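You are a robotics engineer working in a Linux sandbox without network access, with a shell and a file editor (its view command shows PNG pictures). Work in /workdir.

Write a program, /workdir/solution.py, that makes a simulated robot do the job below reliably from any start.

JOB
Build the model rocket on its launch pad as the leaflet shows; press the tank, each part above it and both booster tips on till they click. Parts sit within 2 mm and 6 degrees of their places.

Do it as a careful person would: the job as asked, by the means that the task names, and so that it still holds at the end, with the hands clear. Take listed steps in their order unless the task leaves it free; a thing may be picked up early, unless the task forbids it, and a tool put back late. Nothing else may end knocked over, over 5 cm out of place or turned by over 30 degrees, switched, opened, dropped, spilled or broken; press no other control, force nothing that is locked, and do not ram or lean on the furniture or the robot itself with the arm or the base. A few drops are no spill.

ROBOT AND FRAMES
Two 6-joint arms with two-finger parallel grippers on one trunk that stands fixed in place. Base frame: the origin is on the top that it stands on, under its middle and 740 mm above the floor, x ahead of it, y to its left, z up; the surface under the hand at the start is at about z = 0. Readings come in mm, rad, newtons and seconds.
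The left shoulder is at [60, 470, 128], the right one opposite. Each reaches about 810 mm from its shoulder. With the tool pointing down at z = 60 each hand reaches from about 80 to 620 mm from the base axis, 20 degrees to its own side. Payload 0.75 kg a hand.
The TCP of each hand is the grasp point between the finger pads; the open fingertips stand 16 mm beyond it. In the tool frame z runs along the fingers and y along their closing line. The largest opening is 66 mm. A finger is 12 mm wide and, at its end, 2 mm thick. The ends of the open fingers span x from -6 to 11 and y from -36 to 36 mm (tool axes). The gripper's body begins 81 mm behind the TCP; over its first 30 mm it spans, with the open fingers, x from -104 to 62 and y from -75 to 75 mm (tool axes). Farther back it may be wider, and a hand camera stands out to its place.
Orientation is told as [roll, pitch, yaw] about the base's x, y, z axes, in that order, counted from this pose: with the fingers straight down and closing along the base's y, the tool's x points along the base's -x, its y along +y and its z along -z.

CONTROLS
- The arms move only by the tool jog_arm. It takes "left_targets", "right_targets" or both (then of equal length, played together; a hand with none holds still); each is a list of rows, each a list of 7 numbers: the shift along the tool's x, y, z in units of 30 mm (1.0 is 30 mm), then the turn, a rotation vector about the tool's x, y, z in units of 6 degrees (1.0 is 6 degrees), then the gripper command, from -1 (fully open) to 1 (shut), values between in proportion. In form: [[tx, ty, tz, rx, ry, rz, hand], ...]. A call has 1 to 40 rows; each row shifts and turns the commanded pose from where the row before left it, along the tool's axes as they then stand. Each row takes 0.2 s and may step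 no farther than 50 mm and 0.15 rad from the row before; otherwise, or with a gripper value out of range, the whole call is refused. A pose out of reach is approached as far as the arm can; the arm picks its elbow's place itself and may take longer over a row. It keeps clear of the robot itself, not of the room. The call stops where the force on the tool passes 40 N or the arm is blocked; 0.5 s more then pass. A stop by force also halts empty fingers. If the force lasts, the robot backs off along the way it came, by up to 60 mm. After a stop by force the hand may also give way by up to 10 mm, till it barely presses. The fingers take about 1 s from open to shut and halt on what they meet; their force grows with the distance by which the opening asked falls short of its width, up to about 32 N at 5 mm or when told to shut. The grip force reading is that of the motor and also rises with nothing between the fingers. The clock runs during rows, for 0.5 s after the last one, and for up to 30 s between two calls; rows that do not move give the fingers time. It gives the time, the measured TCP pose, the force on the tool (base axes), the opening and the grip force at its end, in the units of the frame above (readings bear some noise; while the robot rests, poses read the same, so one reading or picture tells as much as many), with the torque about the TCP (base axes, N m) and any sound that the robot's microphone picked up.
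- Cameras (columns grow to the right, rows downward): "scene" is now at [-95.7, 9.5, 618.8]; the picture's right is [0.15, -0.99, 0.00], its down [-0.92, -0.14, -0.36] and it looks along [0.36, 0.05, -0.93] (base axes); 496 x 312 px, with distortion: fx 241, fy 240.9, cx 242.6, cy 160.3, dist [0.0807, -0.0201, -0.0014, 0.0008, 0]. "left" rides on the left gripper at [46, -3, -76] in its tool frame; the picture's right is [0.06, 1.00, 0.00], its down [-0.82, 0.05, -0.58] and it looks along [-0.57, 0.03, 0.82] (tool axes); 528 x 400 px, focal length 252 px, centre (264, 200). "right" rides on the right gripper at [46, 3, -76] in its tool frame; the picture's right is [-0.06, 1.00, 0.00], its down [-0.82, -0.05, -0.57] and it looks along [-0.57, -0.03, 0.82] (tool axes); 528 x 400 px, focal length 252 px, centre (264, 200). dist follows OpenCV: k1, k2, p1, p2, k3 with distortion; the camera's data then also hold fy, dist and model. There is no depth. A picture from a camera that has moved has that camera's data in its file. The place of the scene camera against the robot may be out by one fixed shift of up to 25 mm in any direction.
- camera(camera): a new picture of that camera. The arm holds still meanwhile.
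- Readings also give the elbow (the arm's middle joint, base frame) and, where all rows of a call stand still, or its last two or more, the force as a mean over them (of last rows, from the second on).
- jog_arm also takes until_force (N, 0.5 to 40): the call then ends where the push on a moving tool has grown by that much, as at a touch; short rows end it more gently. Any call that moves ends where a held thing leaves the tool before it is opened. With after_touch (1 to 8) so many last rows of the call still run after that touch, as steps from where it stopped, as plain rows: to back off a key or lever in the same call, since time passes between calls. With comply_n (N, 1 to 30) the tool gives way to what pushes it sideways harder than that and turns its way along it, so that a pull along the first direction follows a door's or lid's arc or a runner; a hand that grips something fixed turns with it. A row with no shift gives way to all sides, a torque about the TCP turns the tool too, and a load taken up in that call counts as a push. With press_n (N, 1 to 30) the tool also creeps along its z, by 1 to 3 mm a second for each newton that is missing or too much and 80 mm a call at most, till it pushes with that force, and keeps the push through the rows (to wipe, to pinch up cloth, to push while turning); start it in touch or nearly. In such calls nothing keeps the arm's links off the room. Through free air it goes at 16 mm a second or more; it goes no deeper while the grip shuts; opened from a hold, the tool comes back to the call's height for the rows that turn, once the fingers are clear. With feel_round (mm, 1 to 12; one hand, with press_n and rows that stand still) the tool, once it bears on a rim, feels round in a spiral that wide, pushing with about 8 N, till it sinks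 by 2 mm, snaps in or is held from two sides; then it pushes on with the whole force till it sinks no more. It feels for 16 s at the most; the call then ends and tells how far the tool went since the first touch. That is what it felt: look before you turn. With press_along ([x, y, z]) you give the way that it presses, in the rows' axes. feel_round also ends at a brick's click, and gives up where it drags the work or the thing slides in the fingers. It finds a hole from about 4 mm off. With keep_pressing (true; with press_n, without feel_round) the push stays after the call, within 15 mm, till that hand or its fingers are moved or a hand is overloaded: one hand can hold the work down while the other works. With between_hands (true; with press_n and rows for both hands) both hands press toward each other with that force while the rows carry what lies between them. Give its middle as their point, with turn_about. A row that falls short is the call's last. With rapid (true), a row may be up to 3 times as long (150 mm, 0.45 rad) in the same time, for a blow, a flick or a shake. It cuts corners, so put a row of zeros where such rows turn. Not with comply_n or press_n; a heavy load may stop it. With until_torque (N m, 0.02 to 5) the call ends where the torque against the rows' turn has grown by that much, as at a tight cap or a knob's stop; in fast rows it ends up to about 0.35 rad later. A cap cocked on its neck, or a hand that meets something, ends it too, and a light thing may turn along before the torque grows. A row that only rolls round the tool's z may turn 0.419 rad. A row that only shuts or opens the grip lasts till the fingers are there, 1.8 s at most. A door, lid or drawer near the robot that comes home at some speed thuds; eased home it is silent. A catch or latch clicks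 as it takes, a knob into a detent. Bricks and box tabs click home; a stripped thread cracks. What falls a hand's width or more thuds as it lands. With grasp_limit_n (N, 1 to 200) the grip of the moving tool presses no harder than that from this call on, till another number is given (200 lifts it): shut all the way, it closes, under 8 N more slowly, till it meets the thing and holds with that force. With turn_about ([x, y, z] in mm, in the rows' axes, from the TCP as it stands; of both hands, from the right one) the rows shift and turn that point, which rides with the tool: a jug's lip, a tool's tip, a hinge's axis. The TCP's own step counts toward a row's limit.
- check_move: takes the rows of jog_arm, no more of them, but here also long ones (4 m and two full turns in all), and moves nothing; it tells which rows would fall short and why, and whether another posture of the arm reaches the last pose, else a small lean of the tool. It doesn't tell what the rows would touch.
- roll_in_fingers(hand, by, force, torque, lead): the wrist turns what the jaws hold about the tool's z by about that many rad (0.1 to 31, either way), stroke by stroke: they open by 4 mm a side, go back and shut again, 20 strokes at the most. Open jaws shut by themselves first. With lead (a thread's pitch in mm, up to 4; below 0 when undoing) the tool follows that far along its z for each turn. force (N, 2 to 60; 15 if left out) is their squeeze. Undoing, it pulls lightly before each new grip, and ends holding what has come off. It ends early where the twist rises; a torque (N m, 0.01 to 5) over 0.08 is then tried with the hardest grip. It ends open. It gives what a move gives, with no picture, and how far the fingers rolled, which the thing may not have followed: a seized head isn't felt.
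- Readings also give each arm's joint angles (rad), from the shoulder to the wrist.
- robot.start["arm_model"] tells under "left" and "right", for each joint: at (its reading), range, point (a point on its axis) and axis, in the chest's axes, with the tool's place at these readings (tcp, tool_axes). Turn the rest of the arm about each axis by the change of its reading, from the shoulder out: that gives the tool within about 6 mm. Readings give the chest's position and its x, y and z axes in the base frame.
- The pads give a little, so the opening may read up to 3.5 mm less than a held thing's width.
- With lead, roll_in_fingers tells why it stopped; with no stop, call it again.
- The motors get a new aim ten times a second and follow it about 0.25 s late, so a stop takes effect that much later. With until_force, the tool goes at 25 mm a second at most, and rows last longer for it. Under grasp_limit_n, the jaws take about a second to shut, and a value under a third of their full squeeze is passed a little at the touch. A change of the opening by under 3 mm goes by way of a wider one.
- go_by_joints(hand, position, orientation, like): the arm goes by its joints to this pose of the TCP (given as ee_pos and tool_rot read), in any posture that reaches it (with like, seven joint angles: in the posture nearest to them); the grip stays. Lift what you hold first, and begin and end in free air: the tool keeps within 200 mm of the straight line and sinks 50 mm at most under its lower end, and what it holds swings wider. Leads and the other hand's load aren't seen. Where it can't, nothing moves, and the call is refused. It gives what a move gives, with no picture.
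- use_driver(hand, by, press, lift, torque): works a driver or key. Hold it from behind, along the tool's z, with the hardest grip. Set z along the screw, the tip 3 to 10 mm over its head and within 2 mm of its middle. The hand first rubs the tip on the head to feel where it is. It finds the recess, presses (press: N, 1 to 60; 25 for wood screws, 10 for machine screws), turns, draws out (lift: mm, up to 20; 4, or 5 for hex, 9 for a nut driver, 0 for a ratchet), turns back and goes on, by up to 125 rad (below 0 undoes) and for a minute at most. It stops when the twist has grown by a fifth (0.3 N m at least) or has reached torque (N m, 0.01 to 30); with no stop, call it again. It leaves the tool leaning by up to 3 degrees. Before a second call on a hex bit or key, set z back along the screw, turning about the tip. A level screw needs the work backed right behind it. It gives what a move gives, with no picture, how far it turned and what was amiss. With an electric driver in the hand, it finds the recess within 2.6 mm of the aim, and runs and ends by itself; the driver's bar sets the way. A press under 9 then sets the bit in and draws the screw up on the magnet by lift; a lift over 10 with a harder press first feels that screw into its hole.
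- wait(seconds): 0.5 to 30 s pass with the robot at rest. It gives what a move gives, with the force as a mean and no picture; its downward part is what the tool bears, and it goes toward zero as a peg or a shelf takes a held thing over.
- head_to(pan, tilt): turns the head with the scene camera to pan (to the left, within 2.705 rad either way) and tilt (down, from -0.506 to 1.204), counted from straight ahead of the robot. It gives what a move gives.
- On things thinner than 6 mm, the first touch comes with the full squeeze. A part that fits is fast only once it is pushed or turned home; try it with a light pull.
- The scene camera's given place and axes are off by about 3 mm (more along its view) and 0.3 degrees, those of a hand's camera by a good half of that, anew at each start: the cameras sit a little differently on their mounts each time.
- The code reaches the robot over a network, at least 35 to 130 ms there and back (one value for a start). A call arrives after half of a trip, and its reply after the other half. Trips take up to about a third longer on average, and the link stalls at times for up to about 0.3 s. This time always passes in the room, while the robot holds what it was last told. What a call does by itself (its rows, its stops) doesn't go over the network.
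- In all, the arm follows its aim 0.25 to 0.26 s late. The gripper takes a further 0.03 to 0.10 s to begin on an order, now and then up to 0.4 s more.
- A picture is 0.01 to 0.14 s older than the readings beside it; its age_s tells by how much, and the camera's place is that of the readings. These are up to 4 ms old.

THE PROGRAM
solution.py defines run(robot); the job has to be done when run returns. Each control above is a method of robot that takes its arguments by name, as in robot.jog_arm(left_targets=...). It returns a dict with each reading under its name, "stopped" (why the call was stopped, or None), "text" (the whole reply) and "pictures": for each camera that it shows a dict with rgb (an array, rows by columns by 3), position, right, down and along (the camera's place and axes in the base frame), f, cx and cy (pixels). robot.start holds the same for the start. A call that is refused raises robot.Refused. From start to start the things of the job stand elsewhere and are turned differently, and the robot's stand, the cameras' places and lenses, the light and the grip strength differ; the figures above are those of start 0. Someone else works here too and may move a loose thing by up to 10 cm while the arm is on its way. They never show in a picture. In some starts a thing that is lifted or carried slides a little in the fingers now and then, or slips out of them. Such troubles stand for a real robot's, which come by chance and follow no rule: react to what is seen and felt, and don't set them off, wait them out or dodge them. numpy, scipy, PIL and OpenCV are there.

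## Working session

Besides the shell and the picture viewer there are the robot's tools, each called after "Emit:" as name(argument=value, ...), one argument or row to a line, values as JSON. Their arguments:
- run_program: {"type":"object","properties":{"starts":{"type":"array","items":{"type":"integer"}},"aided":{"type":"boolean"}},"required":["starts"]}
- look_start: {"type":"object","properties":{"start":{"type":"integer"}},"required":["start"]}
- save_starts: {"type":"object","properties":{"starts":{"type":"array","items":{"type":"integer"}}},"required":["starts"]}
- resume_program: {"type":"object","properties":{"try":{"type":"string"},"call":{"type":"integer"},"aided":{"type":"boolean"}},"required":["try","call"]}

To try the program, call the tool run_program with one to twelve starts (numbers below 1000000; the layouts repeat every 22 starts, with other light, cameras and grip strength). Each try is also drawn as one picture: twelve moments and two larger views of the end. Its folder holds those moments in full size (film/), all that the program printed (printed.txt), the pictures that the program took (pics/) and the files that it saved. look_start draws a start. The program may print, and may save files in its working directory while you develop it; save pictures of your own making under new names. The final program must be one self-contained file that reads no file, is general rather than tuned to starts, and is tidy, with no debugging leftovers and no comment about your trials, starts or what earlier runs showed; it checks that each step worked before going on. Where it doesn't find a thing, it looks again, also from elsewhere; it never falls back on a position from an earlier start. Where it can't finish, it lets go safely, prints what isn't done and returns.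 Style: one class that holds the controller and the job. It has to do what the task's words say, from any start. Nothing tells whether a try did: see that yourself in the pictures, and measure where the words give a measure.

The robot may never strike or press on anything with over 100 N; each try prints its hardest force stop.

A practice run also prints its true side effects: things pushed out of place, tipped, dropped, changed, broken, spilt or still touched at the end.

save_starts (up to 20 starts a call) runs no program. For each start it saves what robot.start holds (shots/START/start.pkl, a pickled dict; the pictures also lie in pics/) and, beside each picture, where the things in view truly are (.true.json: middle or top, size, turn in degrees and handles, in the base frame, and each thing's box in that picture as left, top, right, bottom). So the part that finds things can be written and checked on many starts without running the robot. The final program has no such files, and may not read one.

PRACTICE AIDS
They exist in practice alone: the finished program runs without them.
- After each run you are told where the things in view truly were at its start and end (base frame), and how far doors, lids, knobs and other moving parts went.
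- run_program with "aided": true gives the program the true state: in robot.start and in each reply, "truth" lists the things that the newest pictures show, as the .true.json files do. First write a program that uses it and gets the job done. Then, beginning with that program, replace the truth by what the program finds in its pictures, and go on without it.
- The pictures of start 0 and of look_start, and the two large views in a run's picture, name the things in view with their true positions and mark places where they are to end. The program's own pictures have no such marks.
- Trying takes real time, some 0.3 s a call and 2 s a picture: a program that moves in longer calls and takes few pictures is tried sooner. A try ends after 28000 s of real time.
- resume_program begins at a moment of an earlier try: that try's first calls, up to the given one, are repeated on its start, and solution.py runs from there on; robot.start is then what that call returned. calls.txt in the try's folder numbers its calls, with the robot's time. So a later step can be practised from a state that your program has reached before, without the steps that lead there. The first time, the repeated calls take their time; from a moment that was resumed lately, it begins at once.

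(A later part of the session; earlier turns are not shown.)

```bash
cd /workdir; cat src/g_class1.py; cat dev/extra.py; cat dev/harness.py; cat dev/build.sh
```

```text
class RocketBuilder:
    """Drives the two arms, keeps track of the things on the table, and builds the rocket."""

    def __init__(self, robot):
        self.robot = robot
        self.readings = dict(robot.start)
        self.heard = ""
        self.arms = [self.new_arm(hand, 18 * index) for index, hand in enumerate(("left", "right"))]
        offsets = np.array([0.9, 1.0, 1.0, 2.0, 2.0, 1.5]) * DEG
        flex = np.array([0.01, 1.5, 2.0, 8.0, 8.0, 0.01]) * DEG
        mount = np.array([1.5, 1.5, 1.5, 0.4 * DEG, 0.4 * DEG, 0.4 * DEG])
        self.covariance = np.diag(np.r_[offsets, flex, mount, offsets, flex, mount, 14, 14, 14] ** 2)
        self.scene, self.scene_shift = None, np.zeros(3)
        self.things, self.mounted = [], []
        added = {kind: self.add_thing(kind) for kind in SCENE_ORDER}
        for place in RACK_PLACES:
            self.add_thing("fin", added["rack"], place)
        self.rocket = added["pad"]

    def new_arm(self, hand, slot):
        model, chest = self.readings["arm_model"][hand], np.array(self.readings["chest position"])
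        _, shoulder, elbow, _, wrist, _ = np.array(model["point"])[JOINTS] + chest
        tool = read_frame(self.readings, hand)
        arm = Record(hand=hand, slots=slice(slot, slot + 18), shoulder=shoulder,
                     lengths=[length(elbow - shoulder), length(wrist - elbow), length(model["tcp"] + chest - wrist)],
                     limits=(np.array(model["range"])[JOINTS] + (0.05, -0.05)).T, errors=np.zeros(18),
                     camera=inverse(tool) @ camera_frame(self.readings["pictures"][hand]), off_centre=0.0,
                     direction=np.zeros(6), bias=np.zeros(6), push=0, command=tool, opening=FULL_OPENING,
                     held=None, grip=None, first_grip=None, parked=False, calibrated=False, mishaps=[])
        arm.joints = arm.goal = backward(arm, tool)[0]
        return arm

    # ------------------------------------------------------------------------ moving the arms

    def call(self, control, **arguments):
        """Runs a control of the robot and takes in its readings."""
        reply = getattr(self.robot, control)(**arguments)
        self.readings.update(reply)
        self.heard += reply["text"]
        for arm in self.arms:
            joints = backward(arm, read_frame(self.readings, arm.hand))[0]
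            drift = np.r_[np.zeros(12), np.full(3, 0.5), np.full(3, 0.002)] ** 2 * length(joints - arm.joints)
            self.covariance[arm.slots, arm.slots] += np.diag(drift)
            arm.joints = joints
            if self.holds_something(arm):
                arm.held.frame = self.tool(arm) @ arm.grip
        return reply

    def tool(self, arm):
        return true_tool(arm, arm.joints)[0]

    def width(self, arm):
        return self.readings[f"{arm.hand}_grip_width"]

    def holds_something(self, arm):
        return arm.held is not None and self.width(arm) > 0.4 * arm.held.part.width

    def send(self, arm, frames):
        """Commands these tool frames in turn; tells whether the arm got through them all."""
        steps = [arm.command]
        for frame in frames:
            start, twist = steps[-1], twist_between(steps[-1], frame)
            pieces = int(max(length(twist[:3]) / 48, length(twist[3:]) / 0.145)) + 1
            steps += [nudge(start, twist * (piece + 1) / pieces) for piece in range(pieces)]
        rows, arm.command = jog_rows(steps, arm.opening), steps[-1]
        for first in range(0, len(rows), 40):
            reply = self.call("jog_arm", **{f"{arm.hand}_targets": rows[first:first + 40]})
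            if reply["stopped"] or "out of reach" in reply["text"]:
                self.get_in_step(arm)
                return False
        return True

    def get_in_step(self, arm):
        """Gives the robot an absolute aim; its aim is unknown at the start and wherever it fell short."""
        arm.bias, arm.direction, arm.push, arm.goal = np.zeros(6), np.zeros(6), 0, arm.joints
        arm.command = forward(arm, motor_aim(arm, arm.joints, arm.direction))[0]
        try:
            self.call("go_by_joints", hand=arm.hand, position=arm.command[:3, 3].tolist(),
                      orientation=Rotation.from_matrix(arm.command[:3, :3] @ TOOL_DOWN).as_euler("xyz").tolist(),
                      like=list(self.readings[f"{arm.hand}_joint angles"]))
        except self.robot.Refused:
            arm.command = read_frame(self.readings, arm.hand)

    def follow(self, arm, legs, step=35):
        """Moves along legs (lists of joint readings), easing into and out of each."""
        frames = []
        for leg in legs:
            leg = np.vstack([arm.goal, np.clip(leg, *arm.limits)])
            tools = [forward(arm, joints)[0] for joints in leg]
            twists = [twist_between(a, b) for a, b in zip(tools, tools[1:])]
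            effort = np.cumsum([0] + [max(length(t[:3]) / step, length(t[3:]) / 0.125, 1e-6) for t in twists])
            speeds = np.ones(int(effort[-1]) + 2)
            speeds[0], speeds[-2:] = 0.6, (0.7, 0.3)
            for progress in np.cumsum(speeds) / speeds.sum() * effort[-1]:
                joints = np.array([np.interp(progress, effort, column) for column in leg.T])
                arm.direction = np.clip(arm.direction + (joints - arm.goal) / 0.0015, -1, 1)
                arm.goal = joints
                frames.append(forward(arm, motor_aim(arm, joints, arm.direction))[0])
        arm.parked = False
        if not self.send(arm, frames):
            arm.mishaps.append(legs[-1][-1])
            raise RuntimeError(f"the {arm.hand} arm stopped short")
        arm.goal = arm.joints

    def trim(self, arm, target):
        """Learns how far the joints fell short of a frame, so that the next move makes up for it."""
        short = joints_for(arm, target)[0] - arm.joints
        arm.bias = np.clip(arm.bias + 0.6 * np.abs(arm.direction) * short, -LARGEST_BIAS, LARGEST_BIAS)
        arm.direction[short * arm.direction < -0.003] = 0

    def line(self, arm, start, end):
        """Joint readings along a straight move of the tool."""
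        twist = twist_between(start, end)
        count = int(max(length(twist[:3]) / 20, length(twist[3:]) / 0.15)) + 1
        return [joints_for(arm, nudge(start, twist * (index + 1) / count))[0] for index in range(count)]

    def glide(self, arm, target, step=20):
        self.follow(arm, [self.line(arm, self.tool(arm), target)], step)

    def lift(self, arm, height):
        self.glide(arm, shift(UP * height) @ self.tool(arm))
        self.get_in_step(arm)

    def miss(self, arm, target, point=PINCH):
        return apply(self.tool(arm), point) - apply(target, point)

    def settle(self, arm, target, tolerance, point=PINCH):
        """Glides to a frame and corrects till a point of the tool is that close sideways."""
        for _ in range(5):
            self.glide(arm, target, step=15)
            self.trim(arm, target)
            miss = self.miss(arm, target, point)
            if length(miss[:2]) < tolerance and abs(miss[2]) < tolerance + 1:
                break

    def press(self, arm, force):
        """Presses the held part straight down; no force leaves it at rest where it has got to."""
        if not (force and arm.push):
            arm.goal = arm.joints
        arm.push, arm.direction = force, np.zeros(6)
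        aim = forward(arm, motor_aim(arm, arm.goal, arm.direction))[0]
        return self.send(arm, [nudge(arm.command, twist_between(arm.command, aim) / 2), aim])

    def set_opening(self, arm, opening):
        arm.opening = min(opening, FULL_OPENING)
        if not any(self.send(arm, [arm.command] * 2) for _ in range(3)):
            raise RuntimeError(f"the {arm.hand} fingers were stopped")

    # ------------------------------------------------------------------------- keeping clear

    def clearance(self, arm, joints, opening, load=np.zeros((0, 3))):
        """The least distance from the arm and its load (points in the tool frame) to the room.

        Nearness to the robot itself counts half, as the arm stops short of that by itself.
        """
        tool, places, _ = forward(arm, joints + arm.errors[:6])
        hand = placed(tool, np.vstack([hand_balls(opening), np.pad(load, ((0, 0), (0, 1)))]))
        forearm = np.c_[np.linspace(places[2], places[4], 10), np.full(10, FOREARM_RADIUS)]
        own = min(robot_distance(hand, [each.shoulder for each in self.arms]), robot_distance(forearm, []))
        return min(table_distance(hand), np.interp(own, (-90, 10, 22), (-43, 7, 22)),
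                   *(shape_distance(thing.shape, thing.frame, np.vstack([hand, forearm]))
                     for thing in self.things if thing is not arm.held))

    def within_limits(self, arm, joints):
        return (joints > arm.limits[0]).all() and (joints < arm.limits[1]).all() and joints[4] > SAFE_WRIST_BEND

    def passable(self, arm, legs):
        """Asks the robot whether the arm gets along these legs without meeting the robot itself."""
        path = np.clip(np.vstack(legs), *arm.limits)[::-1]
        frames = [forward(arm, motor_aim(arm, joints, 0))[0] for joints in path[::len(path) // 40 + 1]]
        rows = jog_rows([arm.command] + frames[::-1], arm.opening)
        return "fall short" not in self.robot.check_move(**{f"{arm.hand}_targets": rows})["text"]

    def route(self, arm, target):
        """The way up, across and down to a frame, as low as keeps the arm and its load clear."""
        load = apply(arm.grip, arm.held.shape.corners[::2]) if arm.held else PINCH[None]
        start, routes = self.tool(arm), []
        high = max(start[2, 3], target[2, 3])
        if length(start[:2, 3] - target[:2, 3]) > 100:
            high = max(high, CARRYING_HEIGHT - (load @ start[2, :3]).min())
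        for level in (high, high + 40, high + 90, max(high, 150) + 140):
            ends = [shift(UP * (level - frame[2, 3])) @ frame for frame in (start, target)]
            first, last = (np.clip(joints_for(arm, frame)[0], *arm.limits) for frame in ends)
            drawn_in = np.r_[(first[0] + last[0]) / 2, -0.35, 1.75, 0, 1.7, (first[5] + last[5]) / 2]
            for corners in ([first, last], [first, drawn_in, last])[:2 if level > high else 1]:
                across = np.vstack([np.linspace(a, b, int(np.abs(b - a).dot((20, 15, 15, 3, 8, 3))) + 2)[1:]
                                    for a, b in zip(corners, corners[1:])])
                rise, fall = self.line(arm, start, ends[0]), self.line(arm, ends[1], target)
                gaps = [self.clearance(arm, joints, arm.opening, load) for joints in (rise[-1], *across)]
                detour = level - high + 60 * (len(corners) - 2)
                legs = [rise, across, fall][int(level < start[2, 3] + 1):2 + int(level > target[2, 3] + 1)]
                free = self.passable(arm, legs)
                routes.append(Record(legs=legs, free=free, merit=min(*gaps, 22) - detour / 40 - 18 * (not free)))
            if max(route.merit for route in routes) >= 22 - (level + 40 - high) / 40:
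                break
        return max(routes, key=lambda route: route.merit)

    def travel(self, arm, target):
        self.follow(arm, self.route(arm, target).legs)

    def park(self, arm):
        """Takes the hand out of the way and out of the scene camera's view of the table."""
        if not arm.parked:
            self.travel(arm, pose(TOOL_DOWN, (arm.shoulder[0] + 230, arm.shoulder[1], 240)))
            arm.parked = True
        if arm.held and not self.holds_something(arm):
            thing, arm.held = arm.held, None
            thing.frame, thing.lost, thing.tumbled = upright(*thing.frame[:2, 3]), True, True
        if not arm.held and arm.opening < FULL_OPENING:
            self.set_opening(arm, FULL_OPENING)


# ---- dev: drop every part once
_approach = _Dev.approach; _dropped = {}
def _drop(s, plan):
    arm, thing = plan.arm, plan.thing; n = len(s.mounted)
    if n in _dropped or n in (2, 4) or is_fallen(thing.frame): return _approach(s, plan)
    _dropped[n] = 1; rng = np.random.default_rng(n + int(abs(s.rocket.frame[0, 3]) * 1000))
    spots = [p for p in FREE_SPOTS if 130 < p[0, 3] < 350 and length(p[:2, 3] - arm.shoulder[:2]) < 520]
    spot = max(spots, key=lambda p: min(min(shape_distance(e.shape, e.frame, np.array([[*p[:2, 3], 10, 40.]])) for e in s.others(thing)), 50) + 15 * rng.random())
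    T = s.tool(arm).copy(); T[:3, 3] = (*spot[:2, 3], 130); s.travel(arm, T)
    a = rng.random() * 6.28; T = nudge(T, np.r_[0, 0, -15, 0.55 * np.cos(a), 0.55 * np.sin(a), 0]); s.glide(arm, T)
    note(" DROP", thing.kind, T[:3, 3].round()); s.set_opening(arm, 66); s.lift(arm, 30); s.set_opening(arm, 0)
    raise RuntimeError("dropped on purpose")
_Dev.approach = _drop


# ======== dev harness (not part of the final program)
import pickle as _pk, time as _time, traceback as _tb, copy as _copy, os as _os
np.set_printoptions(suppress=True, linewidth=200, precision=2)
_LOG = []; _N = [0]; _F = open("trace.txt", "w", buffering=1); _T = [0.0]
def note(*a): print(f"[{_N[0]} t{_T[0]:.0f}]", *a, file=_F)
_print = print
def print(*a, **k):
    if "file" in k: return _print(*a, **k)
    note(*a)
    if not str(a[0]).startswith(" "): _print(*a)
class _Proxy:
    def __init__(s, r): s._r = r; s.start = r.start; s.Refused = r.Refused
    def __getattr__(s, name):
        def f(**k):
            try: o = getattr(s._r, name)(**k)
            except s._r.Refused as e:
                _N[0] += 1; note("REFUSED", name, str(e)[:300]); raise
            _N[0] += 1; _T[0] = o.get("time", _T[0])
            if name == "check_move":
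                if "fall short" in o["text"]: note("  check_move", o["text"][:200])
                return o
            d = dict(o)
            if "pictures" in d: d["pictures"] = {c: {**p, "rgb": cv2.imencode(".png", p["rgb"])[1]} for c, p in d["pictures"].items()}
            _LOG.append(("call", _N[0], name, k, d))
            extra = [l for l in o["text"].split("\n") if any(w in l for w in ("heard", "out of reach", "stopp", "left the", "slip"))]
            if o.get("truth") and name == "camera":
                _LOG.append(("truth", _N[0], o["truth"]))
                if k["camera"] == "scene":
                    for t in o["truth"]:
                        if t.get("tilt", 0) > 3: note("   TRUTH", t["name"], t["centre"], "tilt", t["tilt"], "yaw", t["yaw"])
            if o.get("stopped") or extra: note("!", name, o.get("stopped"), [l[:250] for l in extra])
            return o
        return f
_C = []; _is_good = is_good; _best_fit = best_fit
def best_fit(view, shape, expected, covariance):
    fit = _best_fit(view, shape, expected, covariance)
    _C.append(f"{fit.score:.2f}/{fit.matched:.0f}/{colour_share(view, shape, fit.frame):.2f}"); return fit
def _deg(T): return np.r_[T[:3, 3], rotvec(T[:3, :3]) / DEG].round(1)
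class _Dev(RocketBuilder):
    def _rec(s, what, arm, view, thing, ok, **k):
        _LOG.append(("fit", _N[0], what, dict(kind=thing.kind, mounted=[(m.kind, m.frame.copy()) for m in s.mounted], frame=thing.frame.copy(), cam=s.tool(arm) @ arm.camera, tool=s.tool(arm), hand=arm.hand, width=s.width(arm), ok=ok, joints=arm.joints, errors=arm.errors, fit=s.__dict__.get("_fit"), cam0=view.frame.copy(), held=None if arm.held is None else (arm.held.kind, arm.grip.copy()), **k)))
    def absorb(s, arm, thing, fit):
        s._fit = fit; s._inn = twist_between(thing.frame, fit.frame) * [1, 1, 1, 1 / DEG, 1 / DEG, 1 / DEG]
        RocketBuilder.absorb(s, arm, thing, fit)
    def locate(s, arm, view, thing, *a, **k):
        _C.clear(); s._inn = None; t = _time.process_time(); before = thing.frame
        ok = RocketBuilder.locate(s, arm, view, thing, *a, **k)
        note("  locate", arm.hand[0], thing.kind, ok, middle_of(thing).round(1), "tilt %.0f az %.0f yaw %.0f" % (np.arccos(min(thing.frame[2, 2], 1)) / DEG, np.arctan2(thing.frame[1, 2], thing.frame[0, 2]) / DEG * is_fallen(thing.frame), yaw_between(np.eye(4), thing.frame) / DEG), "moved %.1f" % length(thing.frame[:3, 3] - before[:3, 3]), "inn", None if s._inn is None else s._inn.round(1), *(_C[:5] if len(_C) < 6 else [c[2:4] for c in _C]), "best %.2f" % s._fit.score if ok else "", "%.1fs" % (_time.process_time() - t))
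        s._rec("locate", arm, view, thing, ok); return ok
    def check_grip(s, arm, view, *a, **k):
        _C.clear(); thing = arm.held; g = arm.grip
        ok = RocketBuilder.check_grip(s, arm, view, *a, **k)
        h = PARTS[thing.kind].hold
        note("  grip", thing.kind, ok, "w", s.width(arm), "hold", (apply(arm.grip, h) - PINCH).round(1), "axis", (arm.grip[:2, 2] / DEG).round(1), "chg", (apply(arm.grip, (0, 0, 0)) - apply(g, (0, 0, 0))).round(1), (rotvec(arm.grip[:3, :3] @ g[:3, :3].T) / DEG).round(1), *_C)
        s._rec("grip", arm, view, thing, ok); return ok
    def settle(s, arm, target, tolerance, point=PINCH):
        n = _N[0]; r = RocketBuilder.settle(s, arm, target, tolerance, point)
        note("  settle", tolerance, _N[0] - n, (apply(s.tool(arm), point) - apply(target, point)).round(1), "bias", (arm.bias * 1000).round()); return r
    def height_over(s, arm, seat):
        m = s.miss(arm, s.tool_over(arm, seat, 0), arm.grip[:3, 3])
        if s.__dict__.get("_last") != _N[0]: note("  ins", arm.held.kind, arm.push, m.round(1), (twist_between(s.tool_over(arm, seat, 0), s.tool(arm))[3:] / DEG).round(1), s.readings[f"{arm.hand}_wrist_force"])
        s._last = _N[0]; return RocketBuilder.height_over(s, arm, seat)
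    def enter(s, arm, seat, aside):
        note(" enter", arm.held.kind, aside); s._seat = seat; return RocketBuilder.enter(s, arm, seat, aside)
    def click_home(s, arm, seat):
        r = RocketBuilder.click_home(s, arm, seat); note(" click", arm.held.kind, r, "%.1f" % s.height_over(arm, seat)); return r
    def slide_home(s, arm, seat):
        r = RocketBuilder.slide_home(s, arm, seat); note(" slide", arm.held.kind, r, "%.1f" % s.height_over(arm, seat)); return r
    def inspect(s, arm, thing, seat):
        try: return RocketBuilder.inspect(s, arm, thing, seat)
        finally: note(" inspect", thing.kind, (twist_between(s.rocket.frame @ seat, thing.frame) * [1, 1, 1, 1 / DEG, 1 / DEG, 1 / DEG]).round(1))
    def seek(s, view, thing, *a):
        lost, b = thing.lost, middle_of(thing); RocketBuilder.seek(s, view, thing, *a)
        note(" seek", thing.kind, "lost" if lost else "vacated", b.round(), "->", middle_of(thing).round(), "yaw %.0f" % (yaw_between(np.eye(4), thing.frame) / DEG))
    def set_down(s, arm):
        note(" set_down", arm.held.kind); return RocketBuilder.set_down(s, arm)
    def landing(s, arm):
        r = RocketBuilder.landing(s, arm); note(" landing tilt %.0f lean %.0f" % (np.arccos(min(r[2, 2], 1)) / DEG, np.arctan2(-arm.grip[0, 2], -arm.grip[2, 2]) / DEG)); return r
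    def plan(s, kind, *a, **k):
        t = _time.process_time(); p = RocketBuilder.plan(s, kind, *a, **k)
        if p.cost < np.inf: note("plan", kind, p.arm.hand, "cost %.1f" % p.cost, "at", p.thing.frame[:3, 3].round(), "lean", round(np.arctan2(-p.grasp[2, 0], -p.grasp[2, 2]) / DEG), "regrip" * p.regrip, "%.1fs" % (_time.process_time() - t))
        else: note("plan", kind, "inf")
        return p
    def _dump(s):
        st = {k: v for k, v in s.__dict__.items() if k not in ("robot", "readings") and not k.startswith("_")}
        if s.scene: st["scene"] = Record(image=s.scene.image.astype(np.float16))
        _pk.dump(st, open(f"state_{_N[0]}.pkl", "wb"))
    def survey(s):
        if not any(a.held for a in s.arms) and s.__dict__.get("_dumped") != _N[0]: s._dump()
        s._dumped = _N[0]; return RocketBuilder.survey(s)
    def mount(s, kind, *a, **k):
        note("==== step", len(s.mounted), kind, "cpu %.0f" % _time.process_time())
        return RocketBuilder.mount(s, kind, *a, **k)
def run(robot):
    cv2.setNumThreads(1); r = _Proxy(robot)
    if RESUME:
        b = _Dev.__new__(_Dev); b.__dict__.update(_pk.load(open(f"/workdir/runs/{RESUME[0]}/state_{RESUME[1]}.pkl", "rb"))); b.robot = r; _N[0] = RESUME[1]
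        b.readings = {}
        for e in _pk.load(open(f"/workdir/runs/{RESUME[0]}/log.pkl", "rb")):
            if e[0] == "call" and e[1] <= RESUME[1]: b.readings.update(e[4])
        _LOG.append(("call", _N[0], "resume", {}, {k: v for k, v in b.readings.items() if k != "pictures"}))
        if b.scene: b.scene.image = b.scene.image.astype(np.float32)
        for t in b.things: t.part = PARTS.get(t.kind)
        for t in b.things: t.shape = joined([(SHAPES["pad"], np.eye(4))] + [(SHAPES[m.kind], m.frame) for m in b.mounted]) if t is b.rocket and b.mounted else SHAPES[t.kind]
    else: b = _Dev(r)
    try: b.build()
    except Exception: note(_tb.format_exc()); _print(_tb.format_exc()[-150:])
    finally:
        note("errors", *[(a.errors * np.r_[np.full(12, 1 / DEG), 1, 1, 1, np.full(3, 1 / DEG)]).round(1) for a in b.arms], "cpu %.0f" % _time.process_time())
        _pk.dump(_LOG, open("log.pkl", "wb"))
#!/bin/bash
# usage: build.sh final | dev [run call]
cd /workdir
cat src/*.py > solution.py
if [ "$1" != final ]; then
  if [ -n "$2" ]; then echo "RESUME = ('$2', $3)" >> solution.py; else echo "RESUME = None" >> solution.py; fi
  cat dev/harness.py >> solution.py
  [ -f dev/extra.py ] && cat dev/extra.py >> solution.py
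fi
python -c "import ast;ast.parse(open('solution.py').read())" && wc -l solution.py
```

```bash
cd /workdir; cat src/g_class2.py
```

```text
    # ------------------------------------------------------------------ keeping track of things

    def add_thing(self, kind, holder=None, place=None):
        """A thing that is yet to be found; a fin has the rack as its holder, and its place there."""
        size = len(self.covariance)
        self.covariance = np.pad(self.covariance, (0, 6))
        self.things.append(Record(kind=kind, shape=SHAPES[kind], part=PARTS.get(kind), slots=slice(size, size + 6),
                                  frame=shift((-1000, 0, 0)), holder=holder, place=place, lost=holder is None,
                                  seen=False, tumbled=False, seat=None, not_at=[]))
        return self.things[-1]

    def looks(self, thing):
        """The shape by which a thing is found."""
        members = [(each.shape, each.place) for each in self.things if each.holder is thing]
        if members:
            return joined([(thing.shape, np.eye(4))] + members)
        return LEAFLET_FOOT if thing.kind == "leaflet" else thing.shape

    def others(self, thing):
        return [each for each in self.things if each is not thing and each.holder is not thing and not each.lost]

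    def place_roughly(self, thing, frame, spread, turn, anchor=slice(0, 0), lever=np.zeros((6, 0))):
        """Forgets a thing's place but for this frame, whose error may follow that of an anchor."""
        thing.frame, thing.lost = frame, False
        self.covariance[thing.slots] = lever @ self.covariance[anchor]
        self.covariance[:, thing.slots] = self.covariance[thing.slots].T.copy()
        self.covariance[thing.slots, thing.slots] = lever @ self.covariance[anchor, anchor] @ lever.T + slack(thing, frame)
        self.loosen(thing, (spread, spread, 2.5 if thing.kind == "booster" else 0.4, 0.004, 0.004, turn))
        for each in self.things:
            if each.holder is thing:
                self.place_on(each, thing, each.place)

    def place_on(self, thing, base, place):
        self.place_roughly(thing, base.frame @ place, 1.5, 0.02, base.slots, carried_to(base.frame[:3, :3] @ place[:3, 3]))

    def loosen(self, thing, spreads):
        self.covariance[thing.slots, thing.slots] += np.diag(np.square(spreads))

    def relative_jacobian(self, arm, thing):
        """How the filter's errors move a thing as the arm's camera sees it."""
        tool, jacobian = true_tool(arm, arm.joints)
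        result = np.zeros((6, len(self.covariance)))
        result[:, arm.slots] = -carried_to(thing.frame[:3, 3] - tool[:3, 3]) @ jacobian
        result[:, thing.slots] = np.eye(6)
        return result

    def relative_covariance(self, arm, thing):
        jacobian = self.relative_jacobian(arm, thing)
        return jacobian @ self.covariance @ jacobian.T + np.diag(np.square([0.8, 0.8, 0.8, 0.007, 0.007, 0.01]))

    def absorb(self, arm, thing, fit):
        """Updates the arms' errors and the things' places with an edge fit."""
        jacobian = self.relative_jacobian(arm, thing)
        lever = carried_to(fit.frame[:3, 3] - apply(fit.frame, thing.shape.middle))
        floor = lever @ np.diag(np.square([0.35, 0.35, 0.5, 0.008, 0.008, 0.008])) @ lever.T
        soften = np.linalg.inv(np.eye(6) + fit.information @ floor)
        information = soften @ fit.information
        pull = information @ twist_between(thing.frame, fit.frame) + soften @ fit.pull
        cross = self.covariance @ jacobian.T
        gain = cross @ np.linalg.inv(np.eye(6) + information @ jacobian @ cross)
        change = gain @ pull
        self.covariance -= gain @ information @ cross.T
        self.covariance = (self.covariance + self.covariance.T) / 2
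        self.scene_shift = self.scene_shift + change[SCENE_SLOTS]
        for each in self.arms:
            each.errors = each.errors + change[each.slots]
        for each in self.things:
            each.frame = nudge(each.frame, change[each.slots])
        thing.seen, thing.lost, thing.not_at = True, False, []

    # ------------------------------------------------------------------------- the hand cameras

    def hand_view(self, arm):
        picture = self.call("camera", camera=arm.hand)["pictures"][arm.hand]
        return make_view(picture, self.tool(arm) @ arm.camera)

    def aim_view(self, arm, view, target):
        """Places the view by the newest estimates and lists what may hide the target in it."""
        tool = self.tool(arm)
        view.frame = tool @ arm.camera
        if arm.held:
            arm.held.frame = tool @ arm.grip
        view.blockers = [(fingers_shape(self.width(arm)), tool, 2.0)]
        view.blockers += [(thing.shape, thing.frame, 1.0) for thing in self.others(target)
                          if length(thing.frame[:2, 3] - target.frame[:2, 3]) < 150]

    def locate(self, arm, view, thing, radius=0):
        """Finds a thing in the view, where it was or within a radius; tells whether that worked."""
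        self.aim_view(arm, view, thing)
        shape, covariance, fits = self.looks(thing), self.relative_covariance(arm, thing), []
        if covariance[5, 5] < 0.2 ** 2 or thing.kind in ROUND_KINDS:
            fits.append(best_fit(view, shape, thing.frame, covariance))
        if radius and not any(is_good(view, shape, fit, 0.8 if thing.tumbled else 0.65) for fit in fits):
            wide = covariance + np.diag(np.square([4, 4, 0, 0, 0, 0]))
            wide[5], wide[:, 5], wide[5, 5] = 0, 0, 0.12 ** 2
            for start in self.guesses(view, thing, radius):
                fits.append(best_fit(view, shape, start, wide + slack(thing, start)))
                if is_good(view, shape, fits[-1], 0.8):
                    break
        fits = [fit for fit in fits if is_good(view, shape, fit, 0.55)]
        if not fits:
            return False
        best = max(fits, key=lambda fit: fit.score - length(fit.frame[:2, 3] - thing.frame[:2, 3]) / 1500
                   - 0.1 * (thing.seen and not thing.tumbled) * abs(yaw_between(thing.frame, fit.frame)))
        twist = twist_between(thing.frame, best.frame)
        if length(twist[3:]) > 0.3 or twist[:2] @ np.linalg.solve(covariance[:2, :2], twist[:2]) > 14:
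            moved = twist_between(best.expected, best.frame) * (1, 1, 0, 0, 0, 1)
            self.place_roughly(thing, nudge(best.expected, moved), 40, 0.5)
        self.absorb(arm, thing, best)
        return True

    def guesses(self, view, thing, radius):
        """Frames near a thing's last place where the colours suit it, in each way that it may rest."""
        shape, others, (x, y, _) = self.looks(thing), self.others(thing), middle_of(thing)
        masks = without(view, [other for other in others if other.kind not in (thing.kind, "rack", "stand")])
        masks["black"] = np.maximum(masks["black"], 0.75 * masks["grey"])
        for rest in FALLEN[thing.kind].rests if thing.tumbled else [thing.frame]:
            rests = [turned @ rest for turned in turned_frames(24 if thing.kind in SCENE_TURNS or is_fallen(rest) else 1)]
            frames = []
            for score, frame in colour_search(view, masks, shape, rests, (x - radius, x + radius, y - radius, y + radius)):
                centre = apply(frame, shape.middle)
                taken = any(other.kind == thing.kind and length(middle_of(other) - centre) < 22 for other in others)
                if score > 0.3 and not taken and length(centre[:2] - (x, y)) < 1.4 * radius:
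                    frames.append(frame)
            if thing.kind in ("pad", "tail") and not is_fallen(rest):
                yield from (frame @ upright(yaw=yaw * DEG) for frame in frames[:1] for yaw in sorted(range(-80, 81, 20), key=abs))
            else:
                yield from frames[:8 if is_fallen(rest) else 4]

    def overview(self, arm, thing, distance, yaw, tilt=25):
        """Goes to the least awkward frame from which the camera sees a thing from that far."""
        options = []
        for turn in (0, 0.5, -0.5, 1.2, -1.2):
            for lean in (0, 15, 30, 45, -15):
                axes = rot(UP * (yaw + turn)) @ rot((0, -lean * DEG, 0)) @ TOOL_DOWN
                sight = axes @ rot((0, -tilt * DEG, 0)) @ UP
                tool = pose(axes, middle_of(thing) - distance * sight - axes @ arm.camera[:3, 3])
                cost = self.reach_cost(arm, tool, 0) + 2 * abs(turn)
                if cost < np.inf:
                    cost += max(20 - self.clearance(arm, joints_for(arm, tool)[0], arm.opening), 0) ** 2 / 15
                options.append((cost, tool))
        for cost, tool in sorted(options, key=lambda option: option[0])[:8]:
            route = cost < 15 and self.route(arm, tool)
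            if route and route.free:
                self.follow(arm, route.legs)
                return True
        return False

    def find(self, arm, thing, yaw):
        """Looks for a thing from near by, then from higher up and from other sides."""
        for distance, turn in ((210, 0), (310, 0), (270, 1.3), (270, -1.3)):
            target = thing.holder or thing
            if self.overview(arm, target, distance, yaw + turn):
                view = self.hand_view(arm)
                if self.locate(arm, view, target, 130):
                    if target is thing or self.locate(arm, view, thing):
                        return
                    target, thing.holder = thing, None
                target.tumbled = target.part is not None
        target.lost = True
        target.not_at.append(middle_of(target)[:2])
        raise RuntimeError(f"the {target.kind} is not to be seen")

    def calibrate(self, arm):
        """Looks at the pad from three sides, which shows the errors of the arm's joints."""
        toward = self.rocket.frame[:2, 3] - arm.shoulder[:2]
        self.loosen(self.rocket, (6, 6, 0, 0, 0, 0))
        for turn in (0.0, -1.3, 1.3):
            self.find(arm, self.rocket, np.arctan2(toward[1], toward[0]) + turn)
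        arm.calibrated = True
        self.park(arm)

    def check_grip(self, arm, view):
        """Measures how the held part sits in the fingers; tells whether it shows there."""
        thing, tool = arm.held, self.tool(arm)
        self.aim_view(arm, view, thing)
        del view.blockers[1:]
        spread = carried_to(tool[:3, :3] @ (arm.first_grip[:3, 3] - PINCH)) @ np.kron(np.eye(2), tool[:3, :3])
        firm, slid = (best_fit(view, thing.shape, tool @ arm.first_grip, spread @ np.diag(np.square(spreads)) @ spread.T)
                      for spreads in ((1.2, 1.8, 1.2, 0.012, 0.02, 0.03), (4, 1.8, 6, 0.02, 0.15, 0.05)))
        fit = slid if slid.score > firm.score + 0.05 else firm
        if fit.score < 0.5 or fit.matched < 15:
            return False
        thing.frame, arm.grip = fit.frame, inverse(tool) @ fit.frame
        arm.off_centre = np.clip(apply(arm.grip, thing.part.hold)[1], -3, 3)
        if fit is slid:
            arm.first_grip = arm.grip
        return True

    def refit(self, arm, view, member):
        """Fits one mounted part by itself, as it has some play on its seat."""
        self.aim_view(arm, view, self.rocket)
        view.blockers += [(SHAPES[each.kind], self.rocket.frame @ each.frame, 0.3)
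                          for each in self.mounted if each is not member]
        shape, spreads = SHAPES[member.kind], (0.8, 0.8, 0.3, 0.003, 0.003, 0.02)
        fit = best_fit(view, shape, self.rocket.frame @ member.frame, np.diag(np.square(spreads)))
        if is_good(view, shape, fit, 0.55):
            frame = inverse(self.rocket.frame) @ fit.frame
            member.frame = upright(*frame[:2, 3], member.seat[2, 3], yaw_between(np.eye(4), frame))

    # ------------------------------------------------------------------------- the scene camera

    def scene_view(self):
        """A picture of the scene camera, with all but the table masked out."""
        picture = self.call("camera", camera="scene")["pictures"]["scene"]
        view = make_view(picture, shift(self.scene_shift) @ camera_frame(picture))
        masks = colour_masks(view)
        table = cv2.erode((masks["table"] > 0.5).astype(np.uint8), np.ones((5, 5)))
        on_table = np.zeros(table.shape, np.float32)
        fill_outline(on_table, cv2.findNonZero(table), 1)
        for mask in masks.values():
            mask *= cv2.dilate(on_table, np.ones((5, 5)))
        return view

    def survey(self):
        """Parks the arms, and finds with the scene camera what is lost or has left its place."""
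        for arm in self.arms:
            self.park(arm)
        view = self.scene_view()
        changed = changes(view, self.scene or view)
        vacated = changed & (colour_masks(view)["table"] > 0.5)
        for thing in self.things:
            covered = covered_by(view, [thing])
            if thing.lost or not thing.holder and (vacated & covered).sum() > 0.3 * covered.sum():
                self.seek(view, thing, 1 - 0.4 * ~changed if self.scene else 1)
        self.scene = view

    def seek(self, view, thing, weights):
        """Places a thing where the scene camera shows it, or else where a hand is to look next."""
        shape, last = self.looks(thing), middle_of(thing)[:2]
        rest = upright(yaw=yaw_between(np.eye(4), thing.frame))
        rests = [upright(yaw=turn * DEG) @ rest for turn in SCENE_TURNS.get(thing.kind, (0,))]
        found = colour_search(view, without(view, self.others(thing), weights), shape, rests, TABLE_AREA)
        if thing.lost:
            frames = [frame for score, frame in found[:3 * len(rests)] if score > 0.15]
            frames += [shift((x, y, 0)) @ rest for x, y in ([] if thing.seat is None else [last]) + SWEEP]
            frames = [frame for frame in frames
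                      if all(length(apply(frame, shape.middle)[:2] - place) > 50 for place in thing.not_at)]
        else:
            frames = [frame for score, frame in found[:1]
                      if score > 0.4 and 20 < length(apply(frame, shape.middle)[:2] - last) < 140]
        for frame in frames[:1]:
            sight = frame[:3, 3] - view.frame[:3, 3]
            lever = np.zeros((6, 3))
            lever[:2] = np.c_[np.eye(2), -sight[:2] / sight[2]]
            self.place_roughly(thing, frame, 7, 0.08 if thing.kind in ("rack", "tank") else 0.5, SCENE_SLOTS, lever)
```

```bash
cd /workdir; grep -n "landing\|Setback\|DROP\|grip fin" runs/018_start3/trace.txt | cut -c1-220 | head -60; ls runs/018_start3
```

```text
25:[35 t59]  DROP tail [ 340. -180.  115.]
26:[39 t64] Setback: dropped on purpose.
31:[46 t76] Setback: the tail stands otherwise than was planned for.
45:[74 t128]  landing tilt 0 lean -41
47:[83 t148] Setback: the tail needs another grip to reach its seat.
79:[138 t219]  DROP fin [240. 135. 115.]
80:[142 t225] Setback: dropped on purpose.
85:[149 t238] Setback: the fin stands otherwise than was planned for.
94:[166 t262]   grip fin True w 48.9 hold [17.6 -2.4  1.4] axis [53.8  0.1] chg [ 0.2 -0.3  0.8] [ 0.3 -0.3 -0.3] 0.88/125/1.00 0.88/126/1.00
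95:[166 t262]  landing tilt 90 lean -70
97:[175 t278] Setback: the fin needs another grip to reach its seat.
106:[192 t305]   grip fin True w 49.0 hold [15.  -2.7 -3.4] axis [44.2  0.4] chg [-0.5 -0.5  0.3] [ 0.9 -0.9 -0.1] 0.88/107/1.00 0.87/106/1.00
107:[192 t305]  landing tilt 90 lean -50
109:[203 t319] Setback: the fin needs another grip to reach its seat.
118:[220 t345]   grip fin True w 49.4 hold [15.8 -2.4 -2.3] axis [47.2  0.7] chg [-1.2  0.2  0.4] [ 0.5 -0.7 -0.3] 0.86/122/1.00 0.86/123/1.00
119:[220 t345]  landing tilt 90 lean -56
121:[232 t359] Setback: the fin needs another grip to reach its seat.
130:[249 t385]   grip fin True w 49.2 hold [15.1 -2.7 -3.7] axis [43.8  0.8] chg [-0.6 -0.4  1.1] [ 0.4 -0.4  0.3] 0.86/105/1.00 0.85/105/1.00
131:[249 t385]  landing tilt 90 lean -50
133:[260 t398] Setback: the fin needs another grip to reach its seat.
142:[277 t424]   grip fin True w 49.2 hold [15.4 -2.8 -4.5] axis [43.6  0.4] chg [-0.4 -0.1  0.8] [ 0.4 -0.1  0.2] 0.86/104/1.00 0.85/104/1.00
143:[277 t424]  landing tilt 90 lean -50
145:[288 t437] Setback: the fin needs another grip to reach its seat.
155:[306 t465]   grip fin True w 49.1 hold [15.3 -3.1 -3.6] axis [44.1 -0.8] chg [-0.5  0.2  1.2] [-0.4 -0.4 -0.8] 0.87/106/1.00 0.87/107/1.00
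156:[306 t465]  landing tilt 90 lean -50
158:[317 t478] Setback: the fin needs another grip to reach its seat.
167:[334 t504]   grip fin True w 49.3 hold [14.9 -3.1 -4. ] axis [44.  -0.6] chg [-0.5  0.1  0.6] [-0.9 -0.6 -0.1] 0.84/105/1.00 0.86/105/1.00
168:[334 t504]  landing tilt 90 lean -50
170:[345 t516] Setback: the fin needs another grip to reach its seat.
179:[364 t545]   grip fin True w 49.2 hold [14.9 -2.7 -4.1] axis [43.9  0.5] chg [-0.4 -0.   0.9] [ 0.3 -0.   0.3] 0.86/106/1.00 0.86/106/1.00
180:[364 t545]  landing tilt 90 lean -50
182:[375 t559] Setback: the fin needs another grip to reach its seat.
191:[392 t585]   grip fin True w 49.2 hold [17.2 -2.4 -4.3] axis [47.  -0.1] chg [-0.9  0.6  0.5] [-0.5 -0.2 -0.3] 0.86/122/1.00 0.86/123/1.00
192:[392 t585]  landing tilt 90 lean -55
194:[403 t598] Setback: the fin needs another grip to reach its seat.
203:[420 t624]   grip fin True w 49.2 hold [14.8 -2.8 -3.5] axis [43.9 -0.1] chg [-0.6 -0.4  1. ] [ 0.2 -0.4 -0.7] 0.84/104/1.00 0.84/104/1.00
204:[420 t624]  landing tilt 90 lean -50
206:[431 t637] Setback: the fin needs another grip to reach its seat.
215:[449 t664]   grip fin True w 49.4 hold [14.9 -2.5 -3.1] axis [44.2  1.3] chg [-1.6 -0.2  1.1] [ 0.8 -0.5 -0. ] 0.87/107/1.00 0.86/107/1.00
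216:[449 t664]  landing tilt 90 lean -50
218:[460 t677] Setback: the fin needs another grip to reach its seat.
227:[477 t704]   grip fin True w 49.1 hold [15.2 -2.7 -4.3] axis [44.  -1.1] chg [-0.6  0.8  0.6] [-0.8 -0.6 -1.2] 0.87/106/1.00 0.87/106/1.00
228:[477 t704]  landing tilt 90 lean -50
230:[488 t717] Setback: the fin needs another grip to reach its seat.
239:[505 t743]   grip fin True w 49.0 hold [15.4 -3.  -3.8] axis [44.  -0.5] chg [-0.9 -0.2  0.9] [-0.2 -0.6 -1.2] 0.86/104/1.00 0.85/105/1.00
240:[505 t743]  landing tilt 90 lean -50
242:[517 t757] Setback: the fin needs another grip to reach its seat.
251:[536 t785]   grip fin True w 48.9 hold [16.  -2.8 -4.4] axis [43.7  0.4] chg [-1.   0.   0.8] [ 0.1 -0.6 -0.5] 0.87/106/1.00 0.87/106/1.00
252:[536 t785]  landing tilt 90 lean -50
254:[547 t798] Setback: the fin needs another grip to reach its seat.
263:[564 t824]   grip fin True w 49.0 hold [15.  -2.5 -3.8] axis [43.9 -0. ] chg [-0.5  0.4  0.8] [ 0.2 -0.4 -0.2] 0.85/104/1.00 0.86/105/1.00
264:[564 t824]  landing tilt 90 lean -50
266:[576 t838] Setback: the fin needs another grip to reach its seat.
275:[593 t864]   grip fin True w 49.2 hold [15.1 -2.9 -3.8] axis [44.2 -0.2] chg [-0.8 -0.2  0.7] [-0.3 -0.5 -0.5] 0.86/106/1.00 0.86/106/1.00
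276:[593 t864]  landing tilt 90 lean -50
278:[605 t877] Setback: the fin needs another grip to reach its seat.
287:[626 t906]   grip fin True w 49.1 hold [15.1 -2.4 -3.9] axis [44.1  1.3] chg [-0.8 -0.2  0.6] [ 0.8 -0.3  0.3] 0.86/105/1.00 0.86/105/1.00
288:[626 t906]  landing tilt 90 lean -50
290:[637 t920] Setback: the fin needs another grip to reach its seat.
299:[654 t946]   grip fin True w 49.1 hold [16.1 -2.7 -4.8] axis [43.8 -0.7] chg [-0.3  0.5  0.5] [-0.4 -0.4 -0.6] 0.87/106/1.00 0.86/106/1.00
calls.txt
film
film.png
log.pkl
pics
printed.txt
solution.py
state_119.pkl
state_149.pkl
state_175.pkl
state_203.pkl
state_232.pkl
state_260.pkl
state_288.pkl
state_3.pkl
state_317.pkl
state_345.pkl
state_375.pkl
state_403.pkl
state_431.pkl
state_46.pkl
state_460.pkl
state_488.pkl
state_517.pkl
state_547.pkl
state_576.pkl
state_605.pkl
state_637.pkl
state_83.pkl
trace.txt
```

```bash
cd /workdir; grep -n "fin" src/b_shapes.py; sed -n '/def finger_corners/,/^def fingers_shape/p' src/b_shapes.py; sed -n '/def fin_shape/,/^$/p' src/b_shapes.py; sed -n 84,100p runs/018_start3/trace.txt | cut -c1-240; cat dev/t_fall.py; grep -n "landing\|grip fin" runs/018_start0/trace.txt | cut -c1-200 | sed -n 20,40p
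```

```text
73:def finished(shape):
99:    return finished(whole)
106:    return finished(shape)
122:    return finished(shape)
134:    return finished(shape)
143:    return finished(shape)
147:    """A dome on a short skirt; its outline is sampled finely, as views from above need that."""
155:    return finished(shape)
164:    return finished(shape)
167:def fin_shape():
183:    return finished(shape)
190:    return finished(shape)
198:    return finished(shape)
205:    return finished(shape)
213:    return finished(shape)
216:def finger_corners(opening, side):
217:    """Corners of a finger's cross-sections from its end to its root, in the tool frame."""
223:def fingers_shape(opening):
226:        sections = finger_corners(opening, side)
229:    return finished(shape)
235:    "fin": fin_shape(),
def finger_corners(opening, side):
    """Corners of a finger's cross-sections from its end to its root, in the tool frame."""
    sections = (((0.5, 10.5), (0, 2.5), 14), ((-21, 21), (4, 24), -40),
                ((-23, 30), (2.5, 29), -48), ((-25, 32), (2.5, 35), -78))
    return [np.array([(x, side * (opening / 2 + y), z) for x in xs for y in ys]) for xs, ys, z in sections]


def fingers_shape(opening):
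def fin_shape():
    """The origin lies under the back of the bar, and x runs along the blade."""
    shape = new_shape()
    bar = [[(inset, 5 - inset, z), (inset, inset - 5, z), (4.6 - inset, inset - 5, z),
            (4.6 - inset, 5 - inset, z)] for inset, z in ((0, 54), (0, 2), (1.3, 0))]
    add_block(shape, sum(bar, []), "red")
    for level in bar:
        add_edges(shape, [level[3], *level[:3]])
    for upright_edge in zip(bar[0], bar[1]):
        add_edges(shape, upright_edge)
    faces = [[(4.6, 2 * y, 54), (4.6, y, 54), (11.1, y, 54), (49.9, y, 17.8), (49.9, y, 2), (4.6, y, 2)]
             for y in (2.5, -2.5)]
    soles = [[(48.6, y, 0), (4.6, y, 0)] for y in (1.2, -1.2)]
    add_block(shape, faces[0][1:] + faces[1][1:] + soles[0] + soles[1], "red")
    for outline in faces + soles + list(zip(faces[0][2:4], faces[1][2:4])):
        add_edges(shape, outline)
    return finished(shape)

[149 t238]   locate l fin True [240.6 158.    4.4] tilt 90 az 135 yaw 45 moved 49.9 inn [ 0.   0.  -0.  -1.2  0.9  0. ] 41 39 39 39 54 52 53 53 60 54 45 59 85 best 0.85 1.9s
[149 t238] Setback: the fin stands otherwise than was planned for.
[152 t244]    TRUTH fin [236.0, 160.0, 4.0] tilt 90 yaw 45.0
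[152 t244] plan fin left cost 13.0 at [242. 121.   5.] lean -70 regrip 1.2s
[155 t249]   locate l fin True [240.6 157.9   4.5] tilt 90 az 135 yaw 45 moved 0.1 inn [ 0.1 -0.2 -0.3  0.1  0.7 -0.1] 0.83/137/1.00 best 0.83 0.2s
[159 t253]   locate l fin True [240.3 157.5   4.2] tilt 89 az 135 yaw 45 moved 0.7 inn [-1.6  0.5 -0.2  0.   1.4 -0.4] 78 42 42 27 41 50 52 51 46 38 45 51 39 79 78 34 79 32 79 36 32 best 0.79 2.4s
[160 t257]   settle 2.5 1 [1.6 0.3 0.2] bias [-3. -1.  1.  1. -1. -4.]
[161 t258]   settle 1.5 1 [-0.3 -1.3  0.8] bias [-0. -1.  3. -2. -2.  3.]
[162 t258]   locate l fin True [240.4 157.3   4.3] tilt 89 az 135 yaw 45 moved 0.4 inn [-0.  -0.3  0.1 -0.3  0.7 -0.3] 0.85/138/1.00 best 0.85 0.2s
[165 t262]  set_down fin
[166 t262]   grip fin True w 48.9 hold [17.6 -2.4  1.4] axis [53.8  0.1] chg [ 0.2 -0.3  0.8] [ 0.3 -0.3 -0.3] 0.88/125/1.00 0.88/126/1.00
[166 t262]  landing tilt 90 lean -70
[169 t272]   settle 2 1 [-0.4 -0.6  0.1] bias [ 1.  1. -2. -2.  4. -1.]
[175 t278] Setback: the fin needs another grip to reach its seat.
[178 t286]    TRUTH fin [89.0, -133.0, 4.0] tilt 90 yaw -1.0
[178 t286] plan fin left cost 11.3 at [  63. -162.    6.] lean -55 regrip 1.9s
[181 t294]   locate l fin True [  89.  -134.4    5.8] tilt 89 az 88 yaw -2 moved 1.4 inn [ 0.2  2.   0.9  1.2  2.3 -0.4] 0.86/143/1.00 best 0.86 0.3s
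from t_plan import *
B=setup(0); rng=np.random.default_rng(int(sys.argv[1]))
for kind in sys.argv[2:]:
  kind=kind.replace('_',' '); t=[t for t in B.things if t.kind==kind][0]; keep=t.frame
  for rest in FALLEN[kind].rests[1:]:
    out=''
    for yaw in range(0,360,60):
        t.frame=upright(200,-100 if kind=='x' else -330,0,yaw*DEG)@rest if 0 else upright(330,-180,0,yaw*DEG)@rest; t0=time.time()
        p=B.plan_for(t,PARTS[kind].seats[0],B.arms)
        if p.cost==np.inf: out+=' | inf'; continue
        a=p.arm; a.held=t; a.grip=inverse(p.grasp); t.seat=p.seat; T=t.frame@p.grasp
        r=B.landing(a); t1=time.time()
        out+=f" | {a.hand[0]} {p.cost:.0f} lam {np.arctan2(p.grasp[2,0],-p.grasp[2,2])/DEG:.0f} sl {np.arccos(-T[2,2])/DEG:.0f} land {np.arccos(min(r[2,2],1))/DEG:.0f} {t1-t0:.0f}s"
        a.held=None
    print(kind,round(np.arccos(rest[2,2])/DEG),out,flush=True)
  t.frame=keep
191:[394 t571]  landing tilt 90 lean -55
202:[422 t608]   grip fin True w 48.8 hold [15.3 -0.9 -4.3] axis [43.7 -0. ] chg [-0.8 -0.1  1. ] [ 0.4 -0.2 -0.6] 0.87/106/1.00 0.87/106/1.00
203:[422 t608]  landing tilt 90 lean -50
214:[450 t647]   grip fin True w 48.9 hold [14.1 -0.7 -5.5] axis [40.2 -0. ] chg [-0.1  0.1  0.2] [ 0.3 -0.1  0.1] 0.86/104/1.00 0.86/104/1.00
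215:[450 t647]  landing tilt 0 lean -45
224:[481 t705]   grip fin True w 3.8 hold [-0.5 -1.  -2.5] axis [12.1  1.5] chg [-1.8 -0.8 -0.9] [ 1.  -2.1  0.2] 0.83/72/0.95 0.88/72/1.00
227:[484 t708]   grip fin True w 3.8 hold [-0.5 -1.2 -2.3] axis [12.   2.1] chg [-0.  -0.5  0.1] [0.6 0.  0.1] 0.88/71/1.00 0.88/71/1.00
250:[520 t751]   grip fin True w 3.8 hold [-0.3  0.7 -1.1] axis [10.2  0.1] chg [ 0.2  0.3 -0.4] [ 0.2 -0.1  0.1] 0.87/74/0.97 0.85/71/1.00
253:[524 t755]   grip fin True w 3.8 hold [-0.8  0.7 -1.6] axis [11.7 -0.3] chg [-1.5  0.2 -0. ] [-0.3 -1.6 -0. ] 0.84/71/1.00 0.85/73/1.00
267:[541 t771]   grip fin True w 3.8 hold [-0.4  0.7 -1. ] axis [ 9.9 -0.1] chg [ 1.6 -0.  -0.1] [0.1 1.9 0.3] 0.83/72/0.95 0.85/72/1.00
304:[602 t854]   grip fin True w 48.8 hold [17.5  2.1  0.6] axis [54.1  0.1] chg [0.  0.4 0.4] [ 0.  -0.7  0.1] 0.87/125/0.99 0.87/125/0.99
305:[602 t854]  landing tilt 90 lean -71
316:[631 t892]   grip fin True w 48.9 hold [16.9  2.3 -0.7] axis [50.3  0.6] chg [-0.3 -0.1  0.6] [-0.2 -1.   0.4] 0.85/122/1.00 0.85/121/1.00
317:[631 t892]  landing tilt 90 lean -61
328:[659 t930]   grip fin True w 49.4 hold [14.3  2.8 -4.8] axis [41.   0.9] chg [-0.4  0.3  0.6] [ 0.1 -0.9  0.9] 0.88/106/1.00 0.88/106/1.00
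329:[659 t930]  landing tilt 0 lean -46
338:[691 t984]   grip fin True w 3.9 hold [-0.7 -0.2 -2.3] axis [-0.1  0.2] chg [ 0.1  0.5 -0.7] [ 0.3  0.1 -0.9] 0.87/79/1.00 0.88/80/1.00
341:[694 t987]   grip fin True w 3.9 hold [-0.8 -0.2 -2.3] axis [0.1 0.1] chg [-0.2  0.1  0.1] [-0.2 -0.2  0.1] 0.85/78/1.00 0.86/78/1.00
363:[728 t1030]   grip fin True w 3.9 hold [-0.1  0.8 -1.4] axis [10.4 -0.3] chg [ 0.1 -0.5 -0.7] [-0.4 -0.2 -0.1] 0.85/72/0.94 0.86/72/0.94
366:[732 t1034]   grip fin True w 3.9 hold [-0.6  1.1 -1.6] axis [11.7 -0.8] chg [-1.3  0.5  0.2] [-0.4 -1.3 -0.1] 0.86/73/1.00 0.86/73/1.00
379:[750 t1052]   grip fin True w 3.9 hold [-0.6  1.  -1.7] axis [11.6 -0.8] chg [ 0. -0. -0.] [0. 0. 0.] 0.87/74/0.99 0.87/73/1.00
```

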